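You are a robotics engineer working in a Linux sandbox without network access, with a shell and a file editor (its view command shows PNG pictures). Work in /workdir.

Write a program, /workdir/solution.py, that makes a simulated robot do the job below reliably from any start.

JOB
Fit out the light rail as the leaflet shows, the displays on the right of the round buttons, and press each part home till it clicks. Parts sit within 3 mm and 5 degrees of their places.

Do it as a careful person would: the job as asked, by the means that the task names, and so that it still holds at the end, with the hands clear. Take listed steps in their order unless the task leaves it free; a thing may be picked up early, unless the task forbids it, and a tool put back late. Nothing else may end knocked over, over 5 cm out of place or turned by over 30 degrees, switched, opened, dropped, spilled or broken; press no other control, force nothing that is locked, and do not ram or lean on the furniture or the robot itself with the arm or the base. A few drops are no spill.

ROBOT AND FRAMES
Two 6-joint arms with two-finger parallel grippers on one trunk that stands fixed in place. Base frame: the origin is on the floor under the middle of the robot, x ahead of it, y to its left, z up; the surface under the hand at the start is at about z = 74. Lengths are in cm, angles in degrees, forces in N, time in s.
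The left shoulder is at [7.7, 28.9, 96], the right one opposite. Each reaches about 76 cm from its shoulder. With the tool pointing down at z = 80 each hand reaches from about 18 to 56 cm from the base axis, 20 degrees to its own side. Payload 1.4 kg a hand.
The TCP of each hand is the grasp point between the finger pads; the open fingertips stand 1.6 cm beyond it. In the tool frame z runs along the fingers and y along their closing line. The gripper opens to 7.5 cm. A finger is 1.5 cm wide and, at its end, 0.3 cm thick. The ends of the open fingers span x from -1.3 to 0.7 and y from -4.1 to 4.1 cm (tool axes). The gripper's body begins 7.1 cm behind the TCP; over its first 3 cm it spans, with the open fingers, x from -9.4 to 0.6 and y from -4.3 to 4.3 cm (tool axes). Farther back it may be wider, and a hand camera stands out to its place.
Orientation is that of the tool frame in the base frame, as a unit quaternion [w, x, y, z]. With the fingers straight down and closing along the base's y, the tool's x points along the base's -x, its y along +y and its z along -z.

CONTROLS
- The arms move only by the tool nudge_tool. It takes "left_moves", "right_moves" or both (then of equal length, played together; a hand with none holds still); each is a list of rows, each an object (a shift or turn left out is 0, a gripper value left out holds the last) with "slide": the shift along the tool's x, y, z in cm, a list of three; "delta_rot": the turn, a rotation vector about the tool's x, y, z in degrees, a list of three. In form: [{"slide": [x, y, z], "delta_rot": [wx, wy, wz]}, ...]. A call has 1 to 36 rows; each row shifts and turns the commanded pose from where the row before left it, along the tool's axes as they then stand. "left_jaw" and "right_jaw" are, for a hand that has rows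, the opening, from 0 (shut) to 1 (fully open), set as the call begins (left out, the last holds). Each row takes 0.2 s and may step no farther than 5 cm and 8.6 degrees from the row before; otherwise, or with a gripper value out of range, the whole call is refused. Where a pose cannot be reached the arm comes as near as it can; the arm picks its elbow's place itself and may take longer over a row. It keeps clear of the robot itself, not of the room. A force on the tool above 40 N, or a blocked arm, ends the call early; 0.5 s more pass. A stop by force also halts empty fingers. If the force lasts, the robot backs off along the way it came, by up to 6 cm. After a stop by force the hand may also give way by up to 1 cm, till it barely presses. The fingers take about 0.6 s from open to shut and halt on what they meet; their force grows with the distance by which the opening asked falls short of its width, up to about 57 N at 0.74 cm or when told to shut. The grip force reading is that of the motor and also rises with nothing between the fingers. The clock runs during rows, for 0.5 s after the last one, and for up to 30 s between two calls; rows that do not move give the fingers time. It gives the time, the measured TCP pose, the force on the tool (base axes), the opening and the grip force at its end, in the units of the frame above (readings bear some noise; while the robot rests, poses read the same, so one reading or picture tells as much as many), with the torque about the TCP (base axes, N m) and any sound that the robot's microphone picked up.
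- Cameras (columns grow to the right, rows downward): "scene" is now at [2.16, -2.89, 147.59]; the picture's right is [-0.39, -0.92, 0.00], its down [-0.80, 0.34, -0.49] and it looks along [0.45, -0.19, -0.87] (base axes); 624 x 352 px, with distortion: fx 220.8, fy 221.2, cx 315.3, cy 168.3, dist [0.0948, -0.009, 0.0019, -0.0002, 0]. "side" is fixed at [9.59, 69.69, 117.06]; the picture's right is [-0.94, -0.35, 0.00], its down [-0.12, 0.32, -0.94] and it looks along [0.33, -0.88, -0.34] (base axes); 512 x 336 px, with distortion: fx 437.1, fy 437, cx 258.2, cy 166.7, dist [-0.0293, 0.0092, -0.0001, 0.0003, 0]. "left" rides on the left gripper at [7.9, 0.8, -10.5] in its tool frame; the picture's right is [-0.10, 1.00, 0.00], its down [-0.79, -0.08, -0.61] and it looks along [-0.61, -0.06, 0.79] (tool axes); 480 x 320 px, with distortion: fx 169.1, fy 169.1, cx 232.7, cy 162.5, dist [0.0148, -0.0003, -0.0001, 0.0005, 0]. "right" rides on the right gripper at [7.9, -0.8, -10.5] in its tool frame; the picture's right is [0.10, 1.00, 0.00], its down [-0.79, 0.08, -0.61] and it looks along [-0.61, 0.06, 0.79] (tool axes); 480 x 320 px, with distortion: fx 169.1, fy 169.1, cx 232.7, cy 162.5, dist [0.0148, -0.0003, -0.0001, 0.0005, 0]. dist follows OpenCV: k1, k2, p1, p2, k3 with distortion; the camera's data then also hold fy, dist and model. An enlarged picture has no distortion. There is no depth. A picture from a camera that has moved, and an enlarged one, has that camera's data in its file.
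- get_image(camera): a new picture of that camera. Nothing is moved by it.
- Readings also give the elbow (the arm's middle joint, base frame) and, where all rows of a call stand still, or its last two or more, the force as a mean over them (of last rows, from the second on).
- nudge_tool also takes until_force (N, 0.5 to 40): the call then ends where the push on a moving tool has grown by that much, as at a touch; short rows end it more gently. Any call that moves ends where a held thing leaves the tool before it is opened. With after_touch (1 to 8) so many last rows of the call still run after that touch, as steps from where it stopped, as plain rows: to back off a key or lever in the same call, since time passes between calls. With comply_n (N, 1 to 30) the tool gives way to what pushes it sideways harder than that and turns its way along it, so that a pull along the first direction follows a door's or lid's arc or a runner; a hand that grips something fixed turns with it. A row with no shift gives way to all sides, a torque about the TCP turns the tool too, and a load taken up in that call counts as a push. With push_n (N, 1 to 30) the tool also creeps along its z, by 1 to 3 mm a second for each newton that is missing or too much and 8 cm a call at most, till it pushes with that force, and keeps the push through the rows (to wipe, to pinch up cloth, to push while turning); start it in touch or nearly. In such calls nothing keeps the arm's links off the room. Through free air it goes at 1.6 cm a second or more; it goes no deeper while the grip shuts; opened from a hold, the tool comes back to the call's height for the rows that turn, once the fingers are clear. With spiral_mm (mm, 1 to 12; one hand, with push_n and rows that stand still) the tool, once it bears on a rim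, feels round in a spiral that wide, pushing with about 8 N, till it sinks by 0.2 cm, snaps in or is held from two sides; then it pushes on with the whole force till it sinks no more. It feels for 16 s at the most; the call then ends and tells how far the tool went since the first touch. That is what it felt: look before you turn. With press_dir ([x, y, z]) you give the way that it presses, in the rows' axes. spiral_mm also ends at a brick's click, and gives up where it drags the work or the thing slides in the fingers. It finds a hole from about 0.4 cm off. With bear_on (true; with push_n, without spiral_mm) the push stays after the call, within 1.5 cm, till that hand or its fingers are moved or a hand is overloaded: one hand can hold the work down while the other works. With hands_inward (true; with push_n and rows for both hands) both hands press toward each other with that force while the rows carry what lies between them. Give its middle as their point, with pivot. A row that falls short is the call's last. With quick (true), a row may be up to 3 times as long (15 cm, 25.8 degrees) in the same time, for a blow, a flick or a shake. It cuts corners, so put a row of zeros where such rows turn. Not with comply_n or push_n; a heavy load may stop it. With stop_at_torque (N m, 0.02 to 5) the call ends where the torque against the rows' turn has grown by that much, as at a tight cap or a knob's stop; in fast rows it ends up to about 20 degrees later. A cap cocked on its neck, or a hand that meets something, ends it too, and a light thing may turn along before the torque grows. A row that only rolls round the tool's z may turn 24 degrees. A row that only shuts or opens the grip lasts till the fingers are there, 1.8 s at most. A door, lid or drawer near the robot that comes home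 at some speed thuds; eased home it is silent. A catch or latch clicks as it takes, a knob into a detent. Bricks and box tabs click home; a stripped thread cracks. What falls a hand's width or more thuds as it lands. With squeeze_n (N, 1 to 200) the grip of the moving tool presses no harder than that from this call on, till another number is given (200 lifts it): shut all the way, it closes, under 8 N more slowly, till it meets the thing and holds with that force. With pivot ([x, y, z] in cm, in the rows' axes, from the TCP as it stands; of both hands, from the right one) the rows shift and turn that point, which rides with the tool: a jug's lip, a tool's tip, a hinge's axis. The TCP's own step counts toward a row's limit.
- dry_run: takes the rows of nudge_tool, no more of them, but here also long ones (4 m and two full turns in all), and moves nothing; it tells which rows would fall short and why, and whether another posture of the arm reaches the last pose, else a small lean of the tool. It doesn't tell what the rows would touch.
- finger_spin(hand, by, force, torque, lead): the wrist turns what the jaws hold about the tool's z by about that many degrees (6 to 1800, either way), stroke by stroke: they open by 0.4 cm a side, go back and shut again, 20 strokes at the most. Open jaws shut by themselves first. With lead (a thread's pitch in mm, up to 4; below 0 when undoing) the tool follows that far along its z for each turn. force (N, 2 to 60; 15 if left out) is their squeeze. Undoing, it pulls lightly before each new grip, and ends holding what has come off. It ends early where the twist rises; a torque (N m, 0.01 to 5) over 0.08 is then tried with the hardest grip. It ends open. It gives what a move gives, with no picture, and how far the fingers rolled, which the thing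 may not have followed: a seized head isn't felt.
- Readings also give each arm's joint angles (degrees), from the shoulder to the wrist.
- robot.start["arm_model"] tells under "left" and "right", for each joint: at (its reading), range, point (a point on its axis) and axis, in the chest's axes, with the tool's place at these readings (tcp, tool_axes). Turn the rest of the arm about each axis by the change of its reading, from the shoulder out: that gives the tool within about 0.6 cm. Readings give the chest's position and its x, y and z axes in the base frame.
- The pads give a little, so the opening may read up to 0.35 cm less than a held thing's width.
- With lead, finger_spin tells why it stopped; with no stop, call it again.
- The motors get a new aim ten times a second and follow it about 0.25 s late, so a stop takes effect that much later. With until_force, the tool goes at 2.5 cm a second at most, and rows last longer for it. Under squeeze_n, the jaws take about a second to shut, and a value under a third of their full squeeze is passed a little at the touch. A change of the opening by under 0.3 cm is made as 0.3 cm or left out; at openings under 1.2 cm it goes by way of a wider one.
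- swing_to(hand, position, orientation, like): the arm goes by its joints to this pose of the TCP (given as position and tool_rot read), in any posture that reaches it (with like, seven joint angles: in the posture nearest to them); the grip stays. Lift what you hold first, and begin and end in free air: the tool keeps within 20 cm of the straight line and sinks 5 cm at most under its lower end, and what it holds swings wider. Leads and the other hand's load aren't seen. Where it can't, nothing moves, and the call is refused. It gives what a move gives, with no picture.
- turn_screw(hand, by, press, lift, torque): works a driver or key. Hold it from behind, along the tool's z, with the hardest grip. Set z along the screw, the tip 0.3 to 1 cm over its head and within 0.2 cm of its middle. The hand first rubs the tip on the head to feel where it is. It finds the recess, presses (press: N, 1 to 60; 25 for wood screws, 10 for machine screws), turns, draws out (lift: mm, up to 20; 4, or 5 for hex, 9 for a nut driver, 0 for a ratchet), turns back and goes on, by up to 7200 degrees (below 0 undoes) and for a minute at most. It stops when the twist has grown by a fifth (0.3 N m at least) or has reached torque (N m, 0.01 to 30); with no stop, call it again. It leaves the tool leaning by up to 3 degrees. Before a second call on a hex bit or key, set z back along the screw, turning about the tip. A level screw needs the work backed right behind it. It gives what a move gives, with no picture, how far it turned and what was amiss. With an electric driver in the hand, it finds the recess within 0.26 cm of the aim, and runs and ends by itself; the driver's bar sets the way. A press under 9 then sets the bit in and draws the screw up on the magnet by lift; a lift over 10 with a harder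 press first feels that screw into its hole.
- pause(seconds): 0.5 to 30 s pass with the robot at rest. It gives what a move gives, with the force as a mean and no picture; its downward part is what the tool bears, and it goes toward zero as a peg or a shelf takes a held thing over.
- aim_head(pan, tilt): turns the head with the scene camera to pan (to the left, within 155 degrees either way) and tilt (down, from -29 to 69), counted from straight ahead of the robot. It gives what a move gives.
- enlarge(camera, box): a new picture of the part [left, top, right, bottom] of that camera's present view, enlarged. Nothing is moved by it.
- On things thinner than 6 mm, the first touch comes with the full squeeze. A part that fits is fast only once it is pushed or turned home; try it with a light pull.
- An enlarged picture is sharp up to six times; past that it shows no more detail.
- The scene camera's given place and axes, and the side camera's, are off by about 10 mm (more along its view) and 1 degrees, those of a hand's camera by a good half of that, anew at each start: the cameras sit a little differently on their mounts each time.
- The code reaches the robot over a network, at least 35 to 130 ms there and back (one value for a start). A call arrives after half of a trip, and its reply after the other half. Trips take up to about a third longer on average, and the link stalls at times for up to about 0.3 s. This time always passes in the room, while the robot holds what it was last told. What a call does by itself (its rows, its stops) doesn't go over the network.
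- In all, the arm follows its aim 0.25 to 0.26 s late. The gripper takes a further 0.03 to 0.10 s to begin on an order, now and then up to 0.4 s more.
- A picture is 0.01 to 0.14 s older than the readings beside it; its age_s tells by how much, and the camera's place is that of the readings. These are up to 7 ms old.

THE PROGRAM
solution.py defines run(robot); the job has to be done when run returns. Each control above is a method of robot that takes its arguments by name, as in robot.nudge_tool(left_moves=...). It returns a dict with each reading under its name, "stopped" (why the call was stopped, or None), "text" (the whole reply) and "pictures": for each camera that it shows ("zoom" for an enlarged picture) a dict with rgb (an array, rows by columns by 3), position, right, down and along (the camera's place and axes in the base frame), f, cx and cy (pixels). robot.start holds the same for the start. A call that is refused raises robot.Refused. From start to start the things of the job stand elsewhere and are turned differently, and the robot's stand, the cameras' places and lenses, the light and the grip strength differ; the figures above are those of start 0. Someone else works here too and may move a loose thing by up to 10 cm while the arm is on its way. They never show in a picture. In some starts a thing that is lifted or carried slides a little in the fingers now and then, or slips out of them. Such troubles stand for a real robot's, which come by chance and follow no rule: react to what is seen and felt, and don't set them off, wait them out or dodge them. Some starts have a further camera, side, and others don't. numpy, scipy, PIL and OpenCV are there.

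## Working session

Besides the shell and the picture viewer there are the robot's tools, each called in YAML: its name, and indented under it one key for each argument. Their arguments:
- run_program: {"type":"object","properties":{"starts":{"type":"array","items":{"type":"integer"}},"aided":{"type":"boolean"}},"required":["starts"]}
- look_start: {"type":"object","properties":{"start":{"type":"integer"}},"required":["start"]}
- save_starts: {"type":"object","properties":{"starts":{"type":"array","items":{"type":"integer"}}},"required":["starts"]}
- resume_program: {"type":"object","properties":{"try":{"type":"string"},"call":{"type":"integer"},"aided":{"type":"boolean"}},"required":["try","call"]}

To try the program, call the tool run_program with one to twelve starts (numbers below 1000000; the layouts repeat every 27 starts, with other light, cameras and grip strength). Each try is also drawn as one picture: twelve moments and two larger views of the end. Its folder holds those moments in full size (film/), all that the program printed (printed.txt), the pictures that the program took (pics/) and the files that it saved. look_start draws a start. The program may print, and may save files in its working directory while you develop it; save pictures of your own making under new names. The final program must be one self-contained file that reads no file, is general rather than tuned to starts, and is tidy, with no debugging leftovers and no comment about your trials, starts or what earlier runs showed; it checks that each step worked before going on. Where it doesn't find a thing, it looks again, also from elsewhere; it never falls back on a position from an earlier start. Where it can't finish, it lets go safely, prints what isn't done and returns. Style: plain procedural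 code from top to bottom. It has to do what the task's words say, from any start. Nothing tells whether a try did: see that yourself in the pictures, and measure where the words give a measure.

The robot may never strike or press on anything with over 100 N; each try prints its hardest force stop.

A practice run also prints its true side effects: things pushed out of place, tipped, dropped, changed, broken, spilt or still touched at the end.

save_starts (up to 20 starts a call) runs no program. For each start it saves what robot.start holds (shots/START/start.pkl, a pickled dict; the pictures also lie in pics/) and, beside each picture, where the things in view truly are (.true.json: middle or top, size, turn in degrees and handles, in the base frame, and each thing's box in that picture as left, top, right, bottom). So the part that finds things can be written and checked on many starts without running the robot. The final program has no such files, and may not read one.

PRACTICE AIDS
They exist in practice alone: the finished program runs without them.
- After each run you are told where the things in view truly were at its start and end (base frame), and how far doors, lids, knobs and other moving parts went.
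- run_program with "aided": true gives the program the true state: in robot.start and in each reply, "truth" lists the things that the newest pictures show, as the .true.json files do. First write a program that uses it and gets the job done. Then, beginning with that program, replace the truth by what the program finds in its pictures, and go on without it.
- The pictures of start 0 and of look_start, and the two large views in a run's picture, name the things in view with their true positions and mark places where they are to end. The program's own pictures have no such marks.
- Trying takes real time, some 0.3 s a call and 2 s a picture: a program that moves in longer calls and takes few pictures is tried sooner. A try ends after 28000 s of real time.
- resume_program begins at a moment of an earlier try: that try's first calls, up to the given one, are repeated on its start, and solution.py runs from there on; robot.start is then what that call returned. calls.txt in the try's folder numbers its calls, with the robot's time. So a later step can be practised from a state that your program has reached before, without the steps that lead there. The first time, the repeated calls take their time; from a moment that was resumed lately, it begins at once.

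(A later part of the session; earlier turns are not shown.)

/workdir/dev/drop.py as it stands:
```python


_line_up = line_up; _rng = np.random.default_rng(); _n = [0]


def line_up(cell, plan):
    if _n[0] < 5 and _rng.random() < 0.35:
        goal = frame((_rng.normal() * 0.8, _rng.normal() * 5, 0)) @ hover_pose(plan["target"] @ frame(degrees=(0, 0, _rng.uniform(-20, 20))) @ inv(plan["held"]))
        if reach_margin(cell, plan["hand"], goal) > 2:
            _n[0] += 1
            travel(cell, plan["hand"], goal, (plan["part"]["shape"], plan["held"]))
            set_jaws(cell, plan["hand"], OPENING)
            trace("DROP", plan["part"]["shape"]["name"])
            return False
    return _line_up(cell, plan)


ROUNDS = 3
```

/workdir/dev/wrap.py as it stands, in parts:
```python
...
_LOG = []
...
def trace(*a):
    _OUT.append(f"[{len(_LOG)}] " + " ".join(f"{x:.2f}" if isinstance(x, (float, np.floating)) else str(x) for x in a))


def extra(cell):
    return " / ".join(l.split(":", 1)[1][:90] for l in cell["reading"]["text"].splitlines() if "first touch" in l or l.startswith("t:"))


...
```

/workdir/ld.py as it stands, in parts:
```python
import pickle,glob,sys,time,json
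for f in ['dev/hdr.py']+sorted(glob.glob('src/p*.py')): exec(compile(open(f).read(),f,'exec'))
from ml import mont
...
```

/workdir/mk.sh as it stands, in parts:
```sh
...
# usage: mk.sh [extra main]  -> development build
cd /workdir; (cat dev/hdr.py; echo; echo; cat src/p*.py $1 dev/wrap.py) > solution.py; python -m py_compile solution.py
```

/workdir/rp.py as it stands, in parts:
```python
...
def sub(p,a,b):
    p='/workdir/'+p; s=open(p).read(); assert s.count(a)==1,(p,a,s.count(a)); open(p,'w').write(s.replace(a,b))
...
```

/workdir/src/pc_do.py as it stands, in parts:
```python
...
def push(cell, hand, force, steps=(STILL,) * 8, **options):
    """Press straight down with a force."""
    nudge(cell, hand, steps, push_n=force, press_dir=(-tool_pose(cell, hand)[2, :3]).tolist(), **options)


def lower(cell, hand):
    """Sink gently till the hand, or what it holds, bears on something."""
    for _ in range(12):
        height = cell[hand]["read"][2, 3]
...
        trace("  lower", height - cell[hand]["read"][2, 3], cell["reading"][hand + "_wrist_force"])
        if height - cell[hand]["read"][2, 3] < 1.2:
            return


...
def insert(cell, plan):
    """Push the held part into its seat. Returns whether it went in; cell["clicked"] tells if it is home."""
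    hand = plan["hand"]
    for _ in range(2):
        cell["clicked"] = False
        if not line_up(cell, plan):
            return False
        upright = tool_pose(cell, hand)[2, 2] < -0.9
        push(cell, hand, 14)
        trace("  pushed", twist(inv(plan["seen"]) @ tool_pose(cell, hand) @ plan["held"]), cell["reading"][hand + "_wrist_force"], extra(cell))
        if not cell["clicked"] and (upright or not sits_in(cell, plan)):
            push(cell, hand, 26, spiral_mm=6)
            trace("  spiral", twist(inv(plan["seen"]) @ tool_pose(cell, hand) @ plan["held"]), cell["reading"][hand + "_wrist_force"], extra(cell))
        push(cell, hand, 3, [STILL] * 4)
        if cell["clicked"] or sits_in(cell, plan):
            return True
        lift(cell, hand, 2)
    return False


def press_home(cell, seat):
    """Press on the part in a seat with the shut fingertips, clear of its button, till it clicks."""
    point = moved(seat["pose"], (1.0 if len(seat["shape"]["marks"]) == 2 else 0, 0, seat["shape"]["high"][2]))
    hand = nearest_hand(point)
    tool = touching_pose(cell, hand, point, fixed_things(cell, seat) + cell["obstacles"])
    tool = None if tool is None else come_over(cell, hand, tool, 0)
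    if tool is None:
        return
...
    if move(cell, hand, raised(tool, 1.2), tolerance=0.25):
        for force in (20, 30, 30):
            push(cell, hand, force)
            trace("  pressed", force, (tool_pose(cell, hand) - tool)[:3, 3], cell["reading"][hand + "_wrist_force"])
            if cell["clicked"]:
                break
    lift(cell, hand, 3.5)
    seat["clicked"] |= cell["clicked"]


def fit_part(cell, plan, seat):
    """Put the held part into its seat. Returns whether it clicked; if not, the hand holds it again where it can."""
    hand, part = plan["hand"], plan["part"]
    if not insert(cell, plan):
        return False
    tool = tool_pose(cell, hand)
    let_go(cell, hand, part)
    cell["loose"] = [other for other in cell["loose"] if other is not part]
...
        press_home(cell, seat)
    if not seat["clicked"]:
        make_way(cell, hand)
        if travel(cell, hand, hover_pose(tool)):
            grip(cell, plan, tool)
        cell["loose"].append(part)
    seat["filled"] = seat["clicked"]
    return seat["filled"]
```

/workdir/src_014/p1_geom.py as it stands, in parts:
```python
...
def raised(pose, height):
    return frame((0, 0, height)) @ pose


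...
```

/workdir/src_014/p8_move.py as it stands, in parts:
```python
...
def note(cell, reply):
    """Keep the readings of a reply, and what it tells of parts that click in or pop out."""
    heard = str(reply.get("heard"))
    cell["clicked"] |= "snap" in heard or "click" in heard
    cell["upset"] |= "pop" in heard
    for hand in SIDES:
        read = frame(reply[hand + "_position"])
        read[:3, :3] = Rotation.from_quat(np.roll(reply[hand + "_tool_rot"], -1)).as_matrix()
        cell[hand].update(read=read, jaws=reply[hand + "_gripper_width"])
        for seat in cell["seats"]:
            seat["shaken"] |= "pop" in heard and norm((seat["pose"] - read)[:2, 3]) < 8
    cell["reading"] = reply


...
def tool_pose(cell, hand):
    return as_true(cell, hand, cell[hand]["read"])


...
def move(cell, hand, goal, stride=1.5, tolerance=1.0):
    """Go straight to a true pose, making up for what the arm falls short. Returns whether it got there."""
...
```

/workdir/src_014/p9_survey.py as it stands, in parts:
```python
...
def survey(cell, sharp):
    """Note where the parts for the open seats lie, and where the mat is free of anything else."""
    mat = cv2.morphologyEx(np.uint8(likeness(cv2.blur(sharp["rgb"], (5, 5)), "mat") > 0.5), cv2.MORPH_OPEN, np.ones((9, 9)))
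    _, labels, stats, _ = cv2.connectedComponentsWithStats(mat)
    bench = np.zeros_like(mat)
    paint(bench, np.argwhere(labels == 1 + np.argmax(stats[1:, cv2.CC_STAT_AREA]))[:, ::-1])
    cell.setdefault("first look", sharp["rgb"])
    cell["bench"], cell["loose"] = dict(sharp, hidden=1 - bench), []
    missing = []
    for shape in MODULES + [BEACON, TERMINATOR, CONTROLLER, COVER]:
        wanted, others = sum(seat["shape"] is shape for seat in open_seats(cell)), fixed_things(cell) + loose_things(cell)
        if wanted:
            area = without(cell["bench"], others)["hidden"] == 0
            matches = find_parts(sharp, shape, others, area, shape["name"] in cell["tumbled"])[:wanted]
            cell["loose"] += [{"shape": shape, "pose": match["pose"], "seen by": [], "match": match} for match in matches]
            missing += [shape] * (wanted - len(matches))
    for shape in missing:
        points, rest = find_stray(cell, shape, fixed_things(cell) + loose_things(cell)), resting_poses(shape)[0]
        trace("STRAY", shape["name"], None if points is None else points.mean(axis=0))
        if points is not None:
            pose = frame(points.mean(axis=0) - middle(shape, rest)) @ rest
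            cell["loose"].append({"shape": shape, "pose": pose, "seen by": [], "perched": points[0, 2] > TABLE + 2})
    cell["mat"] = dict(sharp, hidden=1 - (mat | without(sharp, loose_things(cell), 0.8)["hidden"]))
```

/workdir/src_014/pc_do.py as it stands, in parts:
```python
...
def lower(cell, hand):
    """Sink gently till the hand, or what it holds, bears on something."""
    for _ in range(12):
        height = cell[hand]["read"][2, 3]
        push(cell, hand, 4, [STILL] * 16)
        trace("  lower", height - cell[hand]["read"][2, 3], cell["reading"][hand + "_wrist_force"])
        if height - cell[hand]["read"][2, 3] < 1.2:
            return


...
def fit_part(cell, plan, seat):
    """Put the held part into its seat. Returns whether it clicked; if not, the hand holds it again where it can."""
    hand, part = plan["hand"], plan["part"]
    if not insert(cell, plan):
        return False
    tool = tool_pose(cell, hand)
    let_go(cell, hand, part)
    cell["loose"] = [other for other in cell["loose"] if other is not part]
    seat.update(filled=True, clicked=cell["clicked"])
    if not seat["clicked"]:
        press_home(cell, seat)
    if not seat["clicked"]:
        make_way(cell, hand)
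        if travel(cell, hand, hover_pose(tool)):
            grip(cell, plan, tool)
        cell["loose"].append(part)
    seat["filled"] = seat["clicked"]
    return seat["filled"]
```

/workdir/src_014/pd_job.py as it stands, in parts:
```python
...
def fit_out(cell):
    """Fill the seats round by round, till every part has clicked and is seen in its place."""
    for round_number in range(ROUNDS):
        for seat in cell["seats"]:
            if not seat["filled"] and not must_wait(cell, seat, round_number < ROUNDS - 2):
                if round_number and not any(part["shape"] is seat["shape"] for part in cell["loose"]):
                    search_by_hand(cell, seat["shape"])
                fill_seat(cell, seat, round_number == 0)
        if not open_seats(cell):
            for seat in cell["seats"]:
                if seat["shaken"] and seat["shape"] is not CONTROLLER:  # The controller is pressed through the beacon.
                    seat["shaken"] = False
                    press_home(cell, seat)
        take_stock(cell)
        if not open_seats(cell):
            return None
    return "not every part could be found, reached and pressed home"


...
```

```bash
cd /workdir && python - <<'E'
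from rp import *
sub('src/pc_do.py','push(cell, hand, 4, [STILL] * 16)','push(cell, hand, 4, [STILL] * 20)')
sub('src/pc_do.py','''    cell["clicked"] = False
    if move(cell, hand, raised(tool, 1.2), tolerance=0.25):
        for force in (20, 30, 30):
            if not cell["clicked"]:
                push(cell, hand, force)
                trace("  pressed", force, (tool_pose(cell, hand) - tool)[:3, 3], cell["reading"][hand + "_wrist_force"])
''','''    cell["clicked"], seat["shaken"] = seat["clicked"] and not seat["shaken"], False
    if move(cell, hand, raised(tool, 1.2), tolerance=0.25):
        for force in (20, 30, 30):
            push(cell, hand, force)
            trace("  pressed", force, (tool_pose(cell, hand) - tool)[:3, 3], cell["reading"][hand + "_wrist_force"])
            if cell["clicked"]:
                break
''')
sub('src/pc_do.py','''    seat.update(filled=True, clicked=cell["clicked"])
    if not seat["clicked"]:
        press_home(cell, seat)
''','''    seat.update(filled=True, clicked=cell["clicked"], shaken=False)
    if not seat["clicked"] or "module" in part["shape"]["name"]:  # A module can click while one end still stands proud.
        press_home(cell, seat)
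''')
sub('src/pd_job.py','''                    seat["shaken"] = False
''','')
E
cat src/p1_geom.py src/p6_arm.py src/pa_cal.py
```

```text
# ---------------------------------------------------------------- rigid motions

def turn(degrees):
    """Rotation matrix of a rotation vector given in degrees."""
    return Rotation.from_rotvec(np.radians(np.array(degrees, float))).as_matrix()


def frame(shift=(0, 0, 0), degrees=(0, 0, 0)):
    pose = np.eye(4)
    pose[:3, :3] = turn(degrees)
    pose[:3, 3] = shift
    return pose


def twist(pose):
    """Shift and rotation vector of a pose, as six numbers."""
    return np.r_[pose[:3, 3], np.degrees(Rotation.from_matrix(pose[:3, :3]).as_rotvec())]


def untwist(six):
    return frame(six[:3], six[3:])


def moved(pose, points):
    return np.asarray(points, float) @ pose[:3, :3].T + pose[:3, 3]


def raised(pose, height):
    return frame((0, 0, height)) @ pose


def heading(vector):
    return np.degrees(np.arctan2(vector[1], vector[0]))


def wrapped(degrees):
    return (degrees + 180) % 360 - 180


def ramp(value, zero, one):
    return np.clip((value - zero) / (one - zero), 0, 1)


def block(low, high, rounding=0.0):
    """Points whose convex hull is a box with rounded edges."""
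    low, high = np.add(low, rounding), np.subtract(high, rounding)
    corners = np.array(list(product(*zip(low, high))), float)
    if not rounding:
        return corners
    ways = np.array([w for w in product((-2, -1, 0, 1, 2), repeat=3) if max(map(abs, w)) == 2], float)
    ways /= norm(ways, axis=1, keepdims=True)
    middle = (low + high) / 2
    return np.array([c + rounding * w for c in corners for w in ways if np.all(w * (c - middle) >= 0)])


def lathe(profile, x=0.0, y=0.0):
    """Points whose convex hull is a body of revolution with this (radius, z) profile."""
    angles = np.linspace(0, 2 * np.pi, 36, endpoint=False)
    return np.array([(x + r * np.cos(a), y + r * np.sin(a), z) for r, z in profile for a in angles])


# ---------------------------------------------------------------- the arms' geometry
# Joint angles here are azimuth, shoulder, elbow, wrist pitch, wrist yaw and roll, alike for both arms.

SIDES = {"left": 1, "right": -1}
UPPER_ARM, FOREARM, ELBOW_OFFSET = 26.4, np.hypot(24.5, 6.0), np.degrees(np.arctan2(6.0, 24.5))
WRIST_LINK, WRIST_TO_TCP = 7.4, np.array([4.4, 0, 16.63])
LONGEST_STRETCH = UPPER_ARM + FOREARM - 0.3  # With a straighter elbow the force readings run wild.
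JOINT_LOW = np.array([-110, -30, 0, -88, -88, -118])
JOINT_HIGH = np.array([110, 118, 160, 88, 88, 118])
DOWN = frame(degrees=(0, 180, 0))
MASSES = [(1, 1.5, (0, 0, 13)), (2, 1.0, (12, 0, 5)), (3, 0.45, (4, 0, -5)), (4, 0.4, (0, 0, -1)), (6, 0.7, (-3.5, 0, -9))]
WORK_CENTRE = np.array([45.0, 0, TABLE + RAIL_HEIGHT])
ERROR_MEANS = np.r_[np.zeros(12), 0, 0.04, 0.1, 0.5, 0.9, 0, np.zeros(6)]
ERROR_SPREADS = np.r_[[2] * 3, 0.3, 0.3, 1.5, 2, 2, 2, 3, 2.5, 2.5, 0.01, 0.1, 0.15, 0.5, 0.6, 0.6, [0.1] * 3, [0.4] * 3]


def arm_base(hand):
    return np.array([6.0, 30.0 * SIDES[hand], 96.0])


def link_frames(hand, joints):
    """The frames after each joint, and last the tool's."""
    azimuth, shoulder, elbow, pitch, yaw, roll = joints
    steps = [frame(arm_base(hand), (0, 0, azimuth)), frame((2, 0, 0), (0, shoulder, 0)),
             frame((0, 0, UPPER_ARM), (0, elbow - 90, 0)), frame((24.5, 0, 6), (0, pitch - 90, 0)),
             frame((0, 0, -WRIST_LINK), (yaw, 0, 0)), frame(degrees=(0, 0, roll)), DOWN @ frame(WRIST_TO_TCP)]
    return list(accumulate(steps, np.matmul))


def solve_joints(hand, tools, zeros=0):
    """Joint angles for tool poses, and the degrees to spare before a limit (below 0: out of reach)."""
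    axes = tools[..., :3, :3]
    wrist = tools[..., :3, 3] - axes @ WRIST_TO_TCP - arm_base(hand)
    azimuth = np.arctan2(wrist[..., 1], wrist[..., 0])
    cos, sin = np.cos(azimuth)[..., None], np.sin(azimuth)[..., None]
    upright = axes @ DOWN[:3, :3]
    ahead = cos * upright[..., 0, :] + sin * upright[..., 1, :]
    aside = cos * upright[..., 1, :] - sin * upright[..., 0, :]
    lean = np.arctan2(ahead[..., 2], upright[..., 2, 2])
    yaw, roll = -np.arcsin(aside[..., 2].clip(-1, 1)), np.arctan2(aside[..., 0], aside[..., 1])
    out = np.hypot(wrist[..., 0], wrist[..., 1]) - 2 + WRIST_LINK * np.sin(lean)
    up = wrist[..., 2] + WRIST_LINK * np.cos(lean)
    stretch = np.hypot(out, up)
    bend = np.arccos((np.clip(stretch, 2, LONGEST_STRETCH) ** 2 - UPPER_ARM ** 2 - FOREARM ** 2) / (2 * UPPER_ARM * FOREARM))
    shoulder = np.arctan2(out, up) - np.arctan2(FOREARM * np.sin(bend), UPPER_ARM + FOREARM * np.cos(bend))
    joints = np.degrees(np.stack([azimuth, shoulder, bend, lean + np.pi - shoulder - bend, yaw, roll], axis=-1))
    joints = wrapped(joints + [0, 0, ELBOW_OFFSET, -ELBOW_OFFSET, 0, 0] - zeros)
    spare = np.minimum(joints - JOINT_LOW, JOINT_HIGH - joints) * [1, 1, 0.5, 1, 1, 1]
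    return joints, np.minimum(spare.min(axis=-1), 8 * (LONGEST_STRETCH - stretch))


def joint_loads(hand, joints):
    """Torque of the arm's own weight on each joint, in N m."""
    links = link_frames(hand, joints)
    weights = [(link, moved(links[link], centre), [0, 0, -0.0981 * mass]) for link, mass, centre in MASSES]
    return np.array([sum(np.cross(centre - links[joint][:3, 3], weight) for link, centre, weight in weights if link >= joint)
                     @ links[joint][:3, axis] for joint, axis in enumerate((2, 1, 1, 1, 0, 2))])


def posture(hand, read):
    """What bent_pose needs to know of a tool pose as it is read."""
    joints = solve_joints(hand, read)[0]
    return hand, joints, joint_loads(hand, joints), inv(link_frames(hand, joints)[-1]) @ read


def stand_error(errors):
    return frame(WORK_CENTRE + errors[:3], errors[3:6]) @ frame(-WORK_CENTRE)


def bent_pose(errors, hand, joints, loads, rest):
    """Where the tool truly is, given the errors of the stand, the joints' zeros, their give and the flange."""
    bent = joints + errors[6:12] + errors[12:18] * loads
    return stand_error(errors) @ link_frames(hand, bent)[-1] @ rest @ untwist(errors[18:])


# ---------------------------------------------------------------- looking with the hands

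# Distance along the rail from the hand's own end, roll, outward lean, sideways lean and stand-off.
CALIBRATION_VIEWS = [(12, 0, 10, 0, 16), (5, 50, 0, 0, 12), (15, 85, 15, 20, 11), (30, 0, 35, 0, 13),
                     (22, -50, 20, 0, 9), (8, -85, 5, -20, 9), (10, -10, -10, 10, 7), (20, 20, 25, -15, 14)]
FINGERTIP_BOX = [113, 40, 353, 200]


def take_picture(cell, hand, box=None):
    if box is None:
        picture = cell["robot"].get_image(camera=hand)["pictures"][hand]
    else:
        picture = cell["robot"].enlarge(camera=hand, box=box)["pictures"]["zoom"]
    cell[hand]["read"] = camera_pose(picture) @ inv(cell[hand]["mount as read"])
    return picture


def hand_view(cell, hand, picture):
    tool = tool_pose(cell, hand)
    view = make_view(picture, tool @ cell[hand]["mount"], cell[hand]["gains"])
    hide_hand(view, tool, cell[hand]["jaws"])
    return view


def look(cell, hand, centre=None, zoom=2):
    """The hand camera's whole view, or an enlarged one around a point."""
    if centre is None:
        return hand_view(cell, hand, take_picture(cell, hand))
    whole = hand_view(cell, hand, cell["robot"].start["pictures"][hand])
    size = np.array(whole["hidden"].shape[::-1])
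    start = np.clip(project(whole, centre)[0] - size / zoom / 2, 0, size - size / zoom)
    return hand_view(cell, hand, take_picture(cell, hand, np.r_[start, start + size / zoom].astype(int).tolist()))


def learn(cell, hand, view, fit, pivot):
    """Refit the arm's errors to all its sightings of the rail, this one included."""
    arm = cell[hand]
    doubt = inv(fit["information"] + 1e-3 * np.eye(6)) + np.diag(np.square([0.08] * 3 + [3, 0.3, 0.3]))
    arm["sightings"].append((posture(hand, cell[hand]["read"]), inv(pivot) @ inv(fit["motion"]) @ view["pose"],
                             pivot, np.linalg.cholesky(inv(doubt)).T))
    refit_errors(arm)


def refit_errors(arm):
    def misses(scaled):
        errors = ERROR_MEANS + ERROR_SPREADS * scaled
        return np.concatenate([scaled] + [weight @ twist(camera @ inv(bent_pose(errors, *stance) @ arm["mount"]) @ pivot)
                                          for stance, camera, pivot, weight in arm["sightings"]])

    best = least_squares(misses, (arm["errors"] - ERROR_MEANS) / ERROR_SPREADS, method="lm", xtol=1e-2, ftol=1e-2)
    arm["errors"] = ERROR_MEANS + ERROR_SPREADS * best.x


def calibrate(cell, hand, farther):
    """Look at the rail from several sides to learn where the hand, its camera and its fingertips truly are."""
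    arm, close_ups = cell[hand], []
    make_way(cell, hand)
    for along, roll, outward, sideways, distance in CALIBRATION_VIEWS:
        pivot = cell["rail"] @ frame((along if hand == "left" else RAIL_SPAN - along, 0, 0))
        facing = frame(pivot[:3, 3], (0, 0, heading(pivot[:3, 3] - arm_base(hand))))
        tools = (facing @ frame(degrees=(sideways, -lean, 0)) @ frame((0, 0, distance + farther), (0, 0, roll)) @ DOWN
                 for lean in range(outward, 41, 5))
        tool = next((tool for tool in tools if reach_margin(cell, hand, tool) > 5), None)
        if tool is None or len(arm["sightings"]) == 7:
            continue
        travel(cell, hand, tool)
        picture = take_picture(cell, hand)
        if not close_ups:
            arm["gains"] = balanced_gains(picture, tool_pose(cell, hand) @ arm["mount"])
        views = [hand_view(cell, hand, picture), hand_view(cell, hand, take_picture(cell, hand, FINGERTIP_BOX))]
        close_ups.append(views[1])
        rough = search_rail(views[0], cell["rail"], tool @ frame((0, 0, -15)), np.array([1.2] * 3 + [2.5] * 3), 10000)
        fit = fit_edges(views, [(RAIL, cell["rail"])], pivot, np.array([5] * 3 + [10] * 3), (0.6, 0.3, 0.15, 0.12), start=rough)
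        trace("cal", hand, fit["share"], twist(inv(pivot) @ fit["motion"] @ pivot))
        if fit["share"] > 0.72:
            learn(cell, hand, views[0], fit, pivot)
    if len(arm["sightings"]) < 3:
        return False
    tips = find_fingertips(close_ups)
    if len(tips) == 2:
        arm["mount"] = fit_mount(close_ups[0], arm["mount"], tips)
        refit_errors(arm)
    return len(tips) == 2


def new_cell(robot):
    cell = {"robot": robot, "scene error": np.eye(4), "rail": None, "obstacles": [], "loose": [], "seats": [],
            "tumbled": set(), "clicked": False, "upset": False}
    for hand in SIDES:
        cell[hand] = {"gains": np.ones(3, np.float32), "errors": ERROR_MEANS, "sightings": [], "loaded": False}
    note(cell, robot.start)
    for hand in SIDES:
        cell[hand]["mount"] = cell[hand]["mount as read"] = inv(cell[hand]["read"]) @ camera_pose(robot.start["pictures"][hand])
    return cell
```

```bash
cd /workdir && python - <<'E'
from rp import *
import glob
sub('src/p8_move.py','    cell["reading"] = reply\n','')
sub('src/p9_survey.py',', "match": match}','}')
for f in glob.glob('src/p*.py')+['dev/wrap.py','dev/drop.py']:
    s=open(f).read(); open(f,'w').write(s.replace('cell["reading"]','last()'))
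s=open('dev/wrap.py').read()
open('dev/wrap.py','w').write(s.replace('def extra(cell):','def last():\n    return next(e[2] for e in _LOG[::-1] if e[0] == "nudge_tool")\n\n\ndef extra(cell):'))
E
grep -n 'last()' src/*.py | grep -v 'trace(' ; awk 'length>120 && !/trace\(/{print FILENAME":"FNR": "$0}' src/p*.py; python -m pyflakes --version; python -m pycodestyle --version
```

```text
src/p3_pic.py:46:     lens = np.array([[picture["f"], 0, picture["cx"]], [0, picture.get("fy", picture["f"]), picture["cy"]], [0, 0, 1.0]])
src/p3_pic.py:135:         score = np.maximum(level[:, 4:-4], 0) * likeness(outer, "grey") * ramp(outer[..., 2] / (inner[..., 2] + 4), 1.1, 1.6)
src/p4_fit.py:88:         matches = [match_edges(view, [(shape, before @ pose) for shape, pose in things], blockers, reach) for view in views]
src/p4_fit.py:134:     return search_bright(view, shine - 0.3 * np.percentile(shine, 99.5), moved(guess, grid), weights, pivot, spread, tries)
src/p5_find.py:106:     shares = [side, top, neutral * ramp(brightness, 0.7, 1.3), neutral * (0.45 + 0.55 * ramp(brightness, 1.0, 0.7)) + 0.6 * dark,
src/p5_find.py:153:         match.update(pose=fit["motion"] @ match["pose"], share=fit["share"], score=match["score"] * (0.2 + fit["share"]))
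src/p6_arm.py:11: MASSES = [(1, 1.5, (0, 0, 13)), (2, 1.0, (12, 0, 5)), (3, 0.45, (4, 0, -5)), (4, 0.4, (0, 0, -1)), (6, 0.7, (-3.5, 0, -9))]
src/p6_arm.py:14: ERROR_SPREADS = np.r_[[2] * 3, 0.3, 0.3, 1.5, 2, 2, 2, 3, 2.5, 2.5, 0.01, 0.1, 0.15, 0.5, 0.6, 0.6, [0.1] * 3, [0.4] * 3]
src/p6_arm.py:44:     bend = np.arccos((np.clip(stretch, 2, LONGEST_STRETCH) ** 2 - UPPER_ARM ** 2 - FOREARM ** 2) / (2 * UPPER_ARM * FOREARM))
src/p6_arm.py:56:     return np.array([sum(np.cross(centre - links[joint][:3, 3], weight) for link, centre, weight in weights if link >= joint)
src/p7_hand.py:15:     return [cloud * [1, side, 1] for cloud in finger for side in (-1, 1)] + [block((-9.4, -4.6, -10.5), (0.7, 4.6, -6.2))]
src/p8_move.py:51:     return [(RAIL, cell["rail"])] + [(seat["shape"], seat["pose"]) for seat in cell["seats"] if seat["filled"] and seat is not but]
src/p9_survey.py:25:     sharp = {"rgb": blurred.copy(), "lens": warp @ wide["lens"], "pose": pose, "hidden": np.zeros(extent[::-1], np.uint8)}
src/p9_survey.py:62:     pose = search_bright(wide, paper, moved(guess, rim), weights, pivot, np.array([10, 5, 0.1, 1, 0.3, 15]), 30000) @ guess
src/p9_survey.py:114:     mat = cv2.morphologyEx(np.uint8(likeness(cv2.blur(sharp["rgb"], (5, 5)), "mat") > 0.5), cv2.MORPH_OPEN, np.ones((9, 9)))
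src/p9_survey.py:122:         wanted, others = sum(seat["shape"] is shape for seat in open_seats(cell)), fixed_things(cell) + loose_things(cell)
src/pa_cal.py:47:         return np.concatenate([scaled] + [weight @ twist(camera @ inv(bent_pose(errors, *stance) @ arm["mount"]) @ pivot)
src/pa_cal.py:73:         fit = fit_edges(views, [(RAIL, cell["rail"])], pivot, np.array([5] * 3 + [10] * 3), (0.6, 0.3, 0.15, 0.12), start=rough)
src/pa_cal.py:93:         cell[hand]["mount"] = cell[hand]["mount as read"] = inv(cell[hand]["read"]) @ camera_pose(robot.start["pictures"][hand])
src/pb_plan.py:77:                      for spot, yaw, rest in product(free_spots(cell, part), range(0, 360, 20), rests)]).reshape(-1, 4, 4)
src/pb_plan.py:95:     return {"cost": totals[best], "part": part, "hand": list(SIDES)[best // len(grasps)], "grasp": grasps[best % len(grasps)],
src/pb_plan.py:105:     return [{"shape": shape, "pose": pose, "filled": False, "clicked": False, "shaken": False} for shape, pose in places]
src/pc_do.py:32:     merit = 5 * eyes[:, 2] + 0.3 * (tools[:, :3, :3] * like[:3, :3]).sum(axis=(1, 2)) + np.minimum(spare, 6) + 5 * np.minimum(room, 2)
src/pc_do.py:91:                                  (0.33, np.array([1, 0.05, 1, 0.7, 12, 0.7]), product((-0.6, 0, 0.6), (-0.3, 0.5), (-12, 0, 12)))):
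src/pc_do.py:94:             slid = max((fit_edges([view], things, pivot, spread, (0.1 + gain, 0.2, 0.15, 0.1), start=start) for start in starts),
src/pc_do.py:95:                        key=lambda other: other["share"] - 0.1 * norm(twist(inv(pivot) @ other["motion"] @ pivot) / spread))
src/pc_do.py:130:     fit = fit_edges([look(cell, hand, centre)], [(shape, source)], frame(centre), np.array([0.17, 0.17, 0.3, 0.3, 0.3, 1.5]),
src/pc_do.py:163:     spare = np.min([reach_margin(cell, hand, poses) for poses in (tools, raised(tools, 2.5), hover_pose(tools))], axis=0)
src/pc_do.py:176:     room = np.array([clearance(np.array([frame(length * way) for way in ways]), part_spheres(shape, part["pose"]), others, -np.inf)
src/pc_do.py:205:     tools = np.array([frame(centre, (0, 0, yaw)) @ frame((0, 0, rise), (roll, pitch, 0)) @ DOWN @ frame(-PAD) for yaw, rise, roll, pitch
src/pc_do.py:220:         goals = np.array([spot @ frame((0, 0, 6), (0, 0, heading(spot[:3, 3] - base) - heading(centre - base))) for spot in spots])
src/pc_do.py:232:     fit = fit_edges(views, things, seen, doubt * np.array([1, 1, 1, 2, 2, 2]), (doubt + 0.15, 0.25, 0.15, 0.1), blockers)
src/pd_job.py:69:         plans = [plan_transfer(cell, part, seat["pose"]) for part in cell["loose"] if part["shape"] is shape and not part.get("perched")]
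python3.13: No module named pyflakes
python3.13: No module named pycodestyle
```

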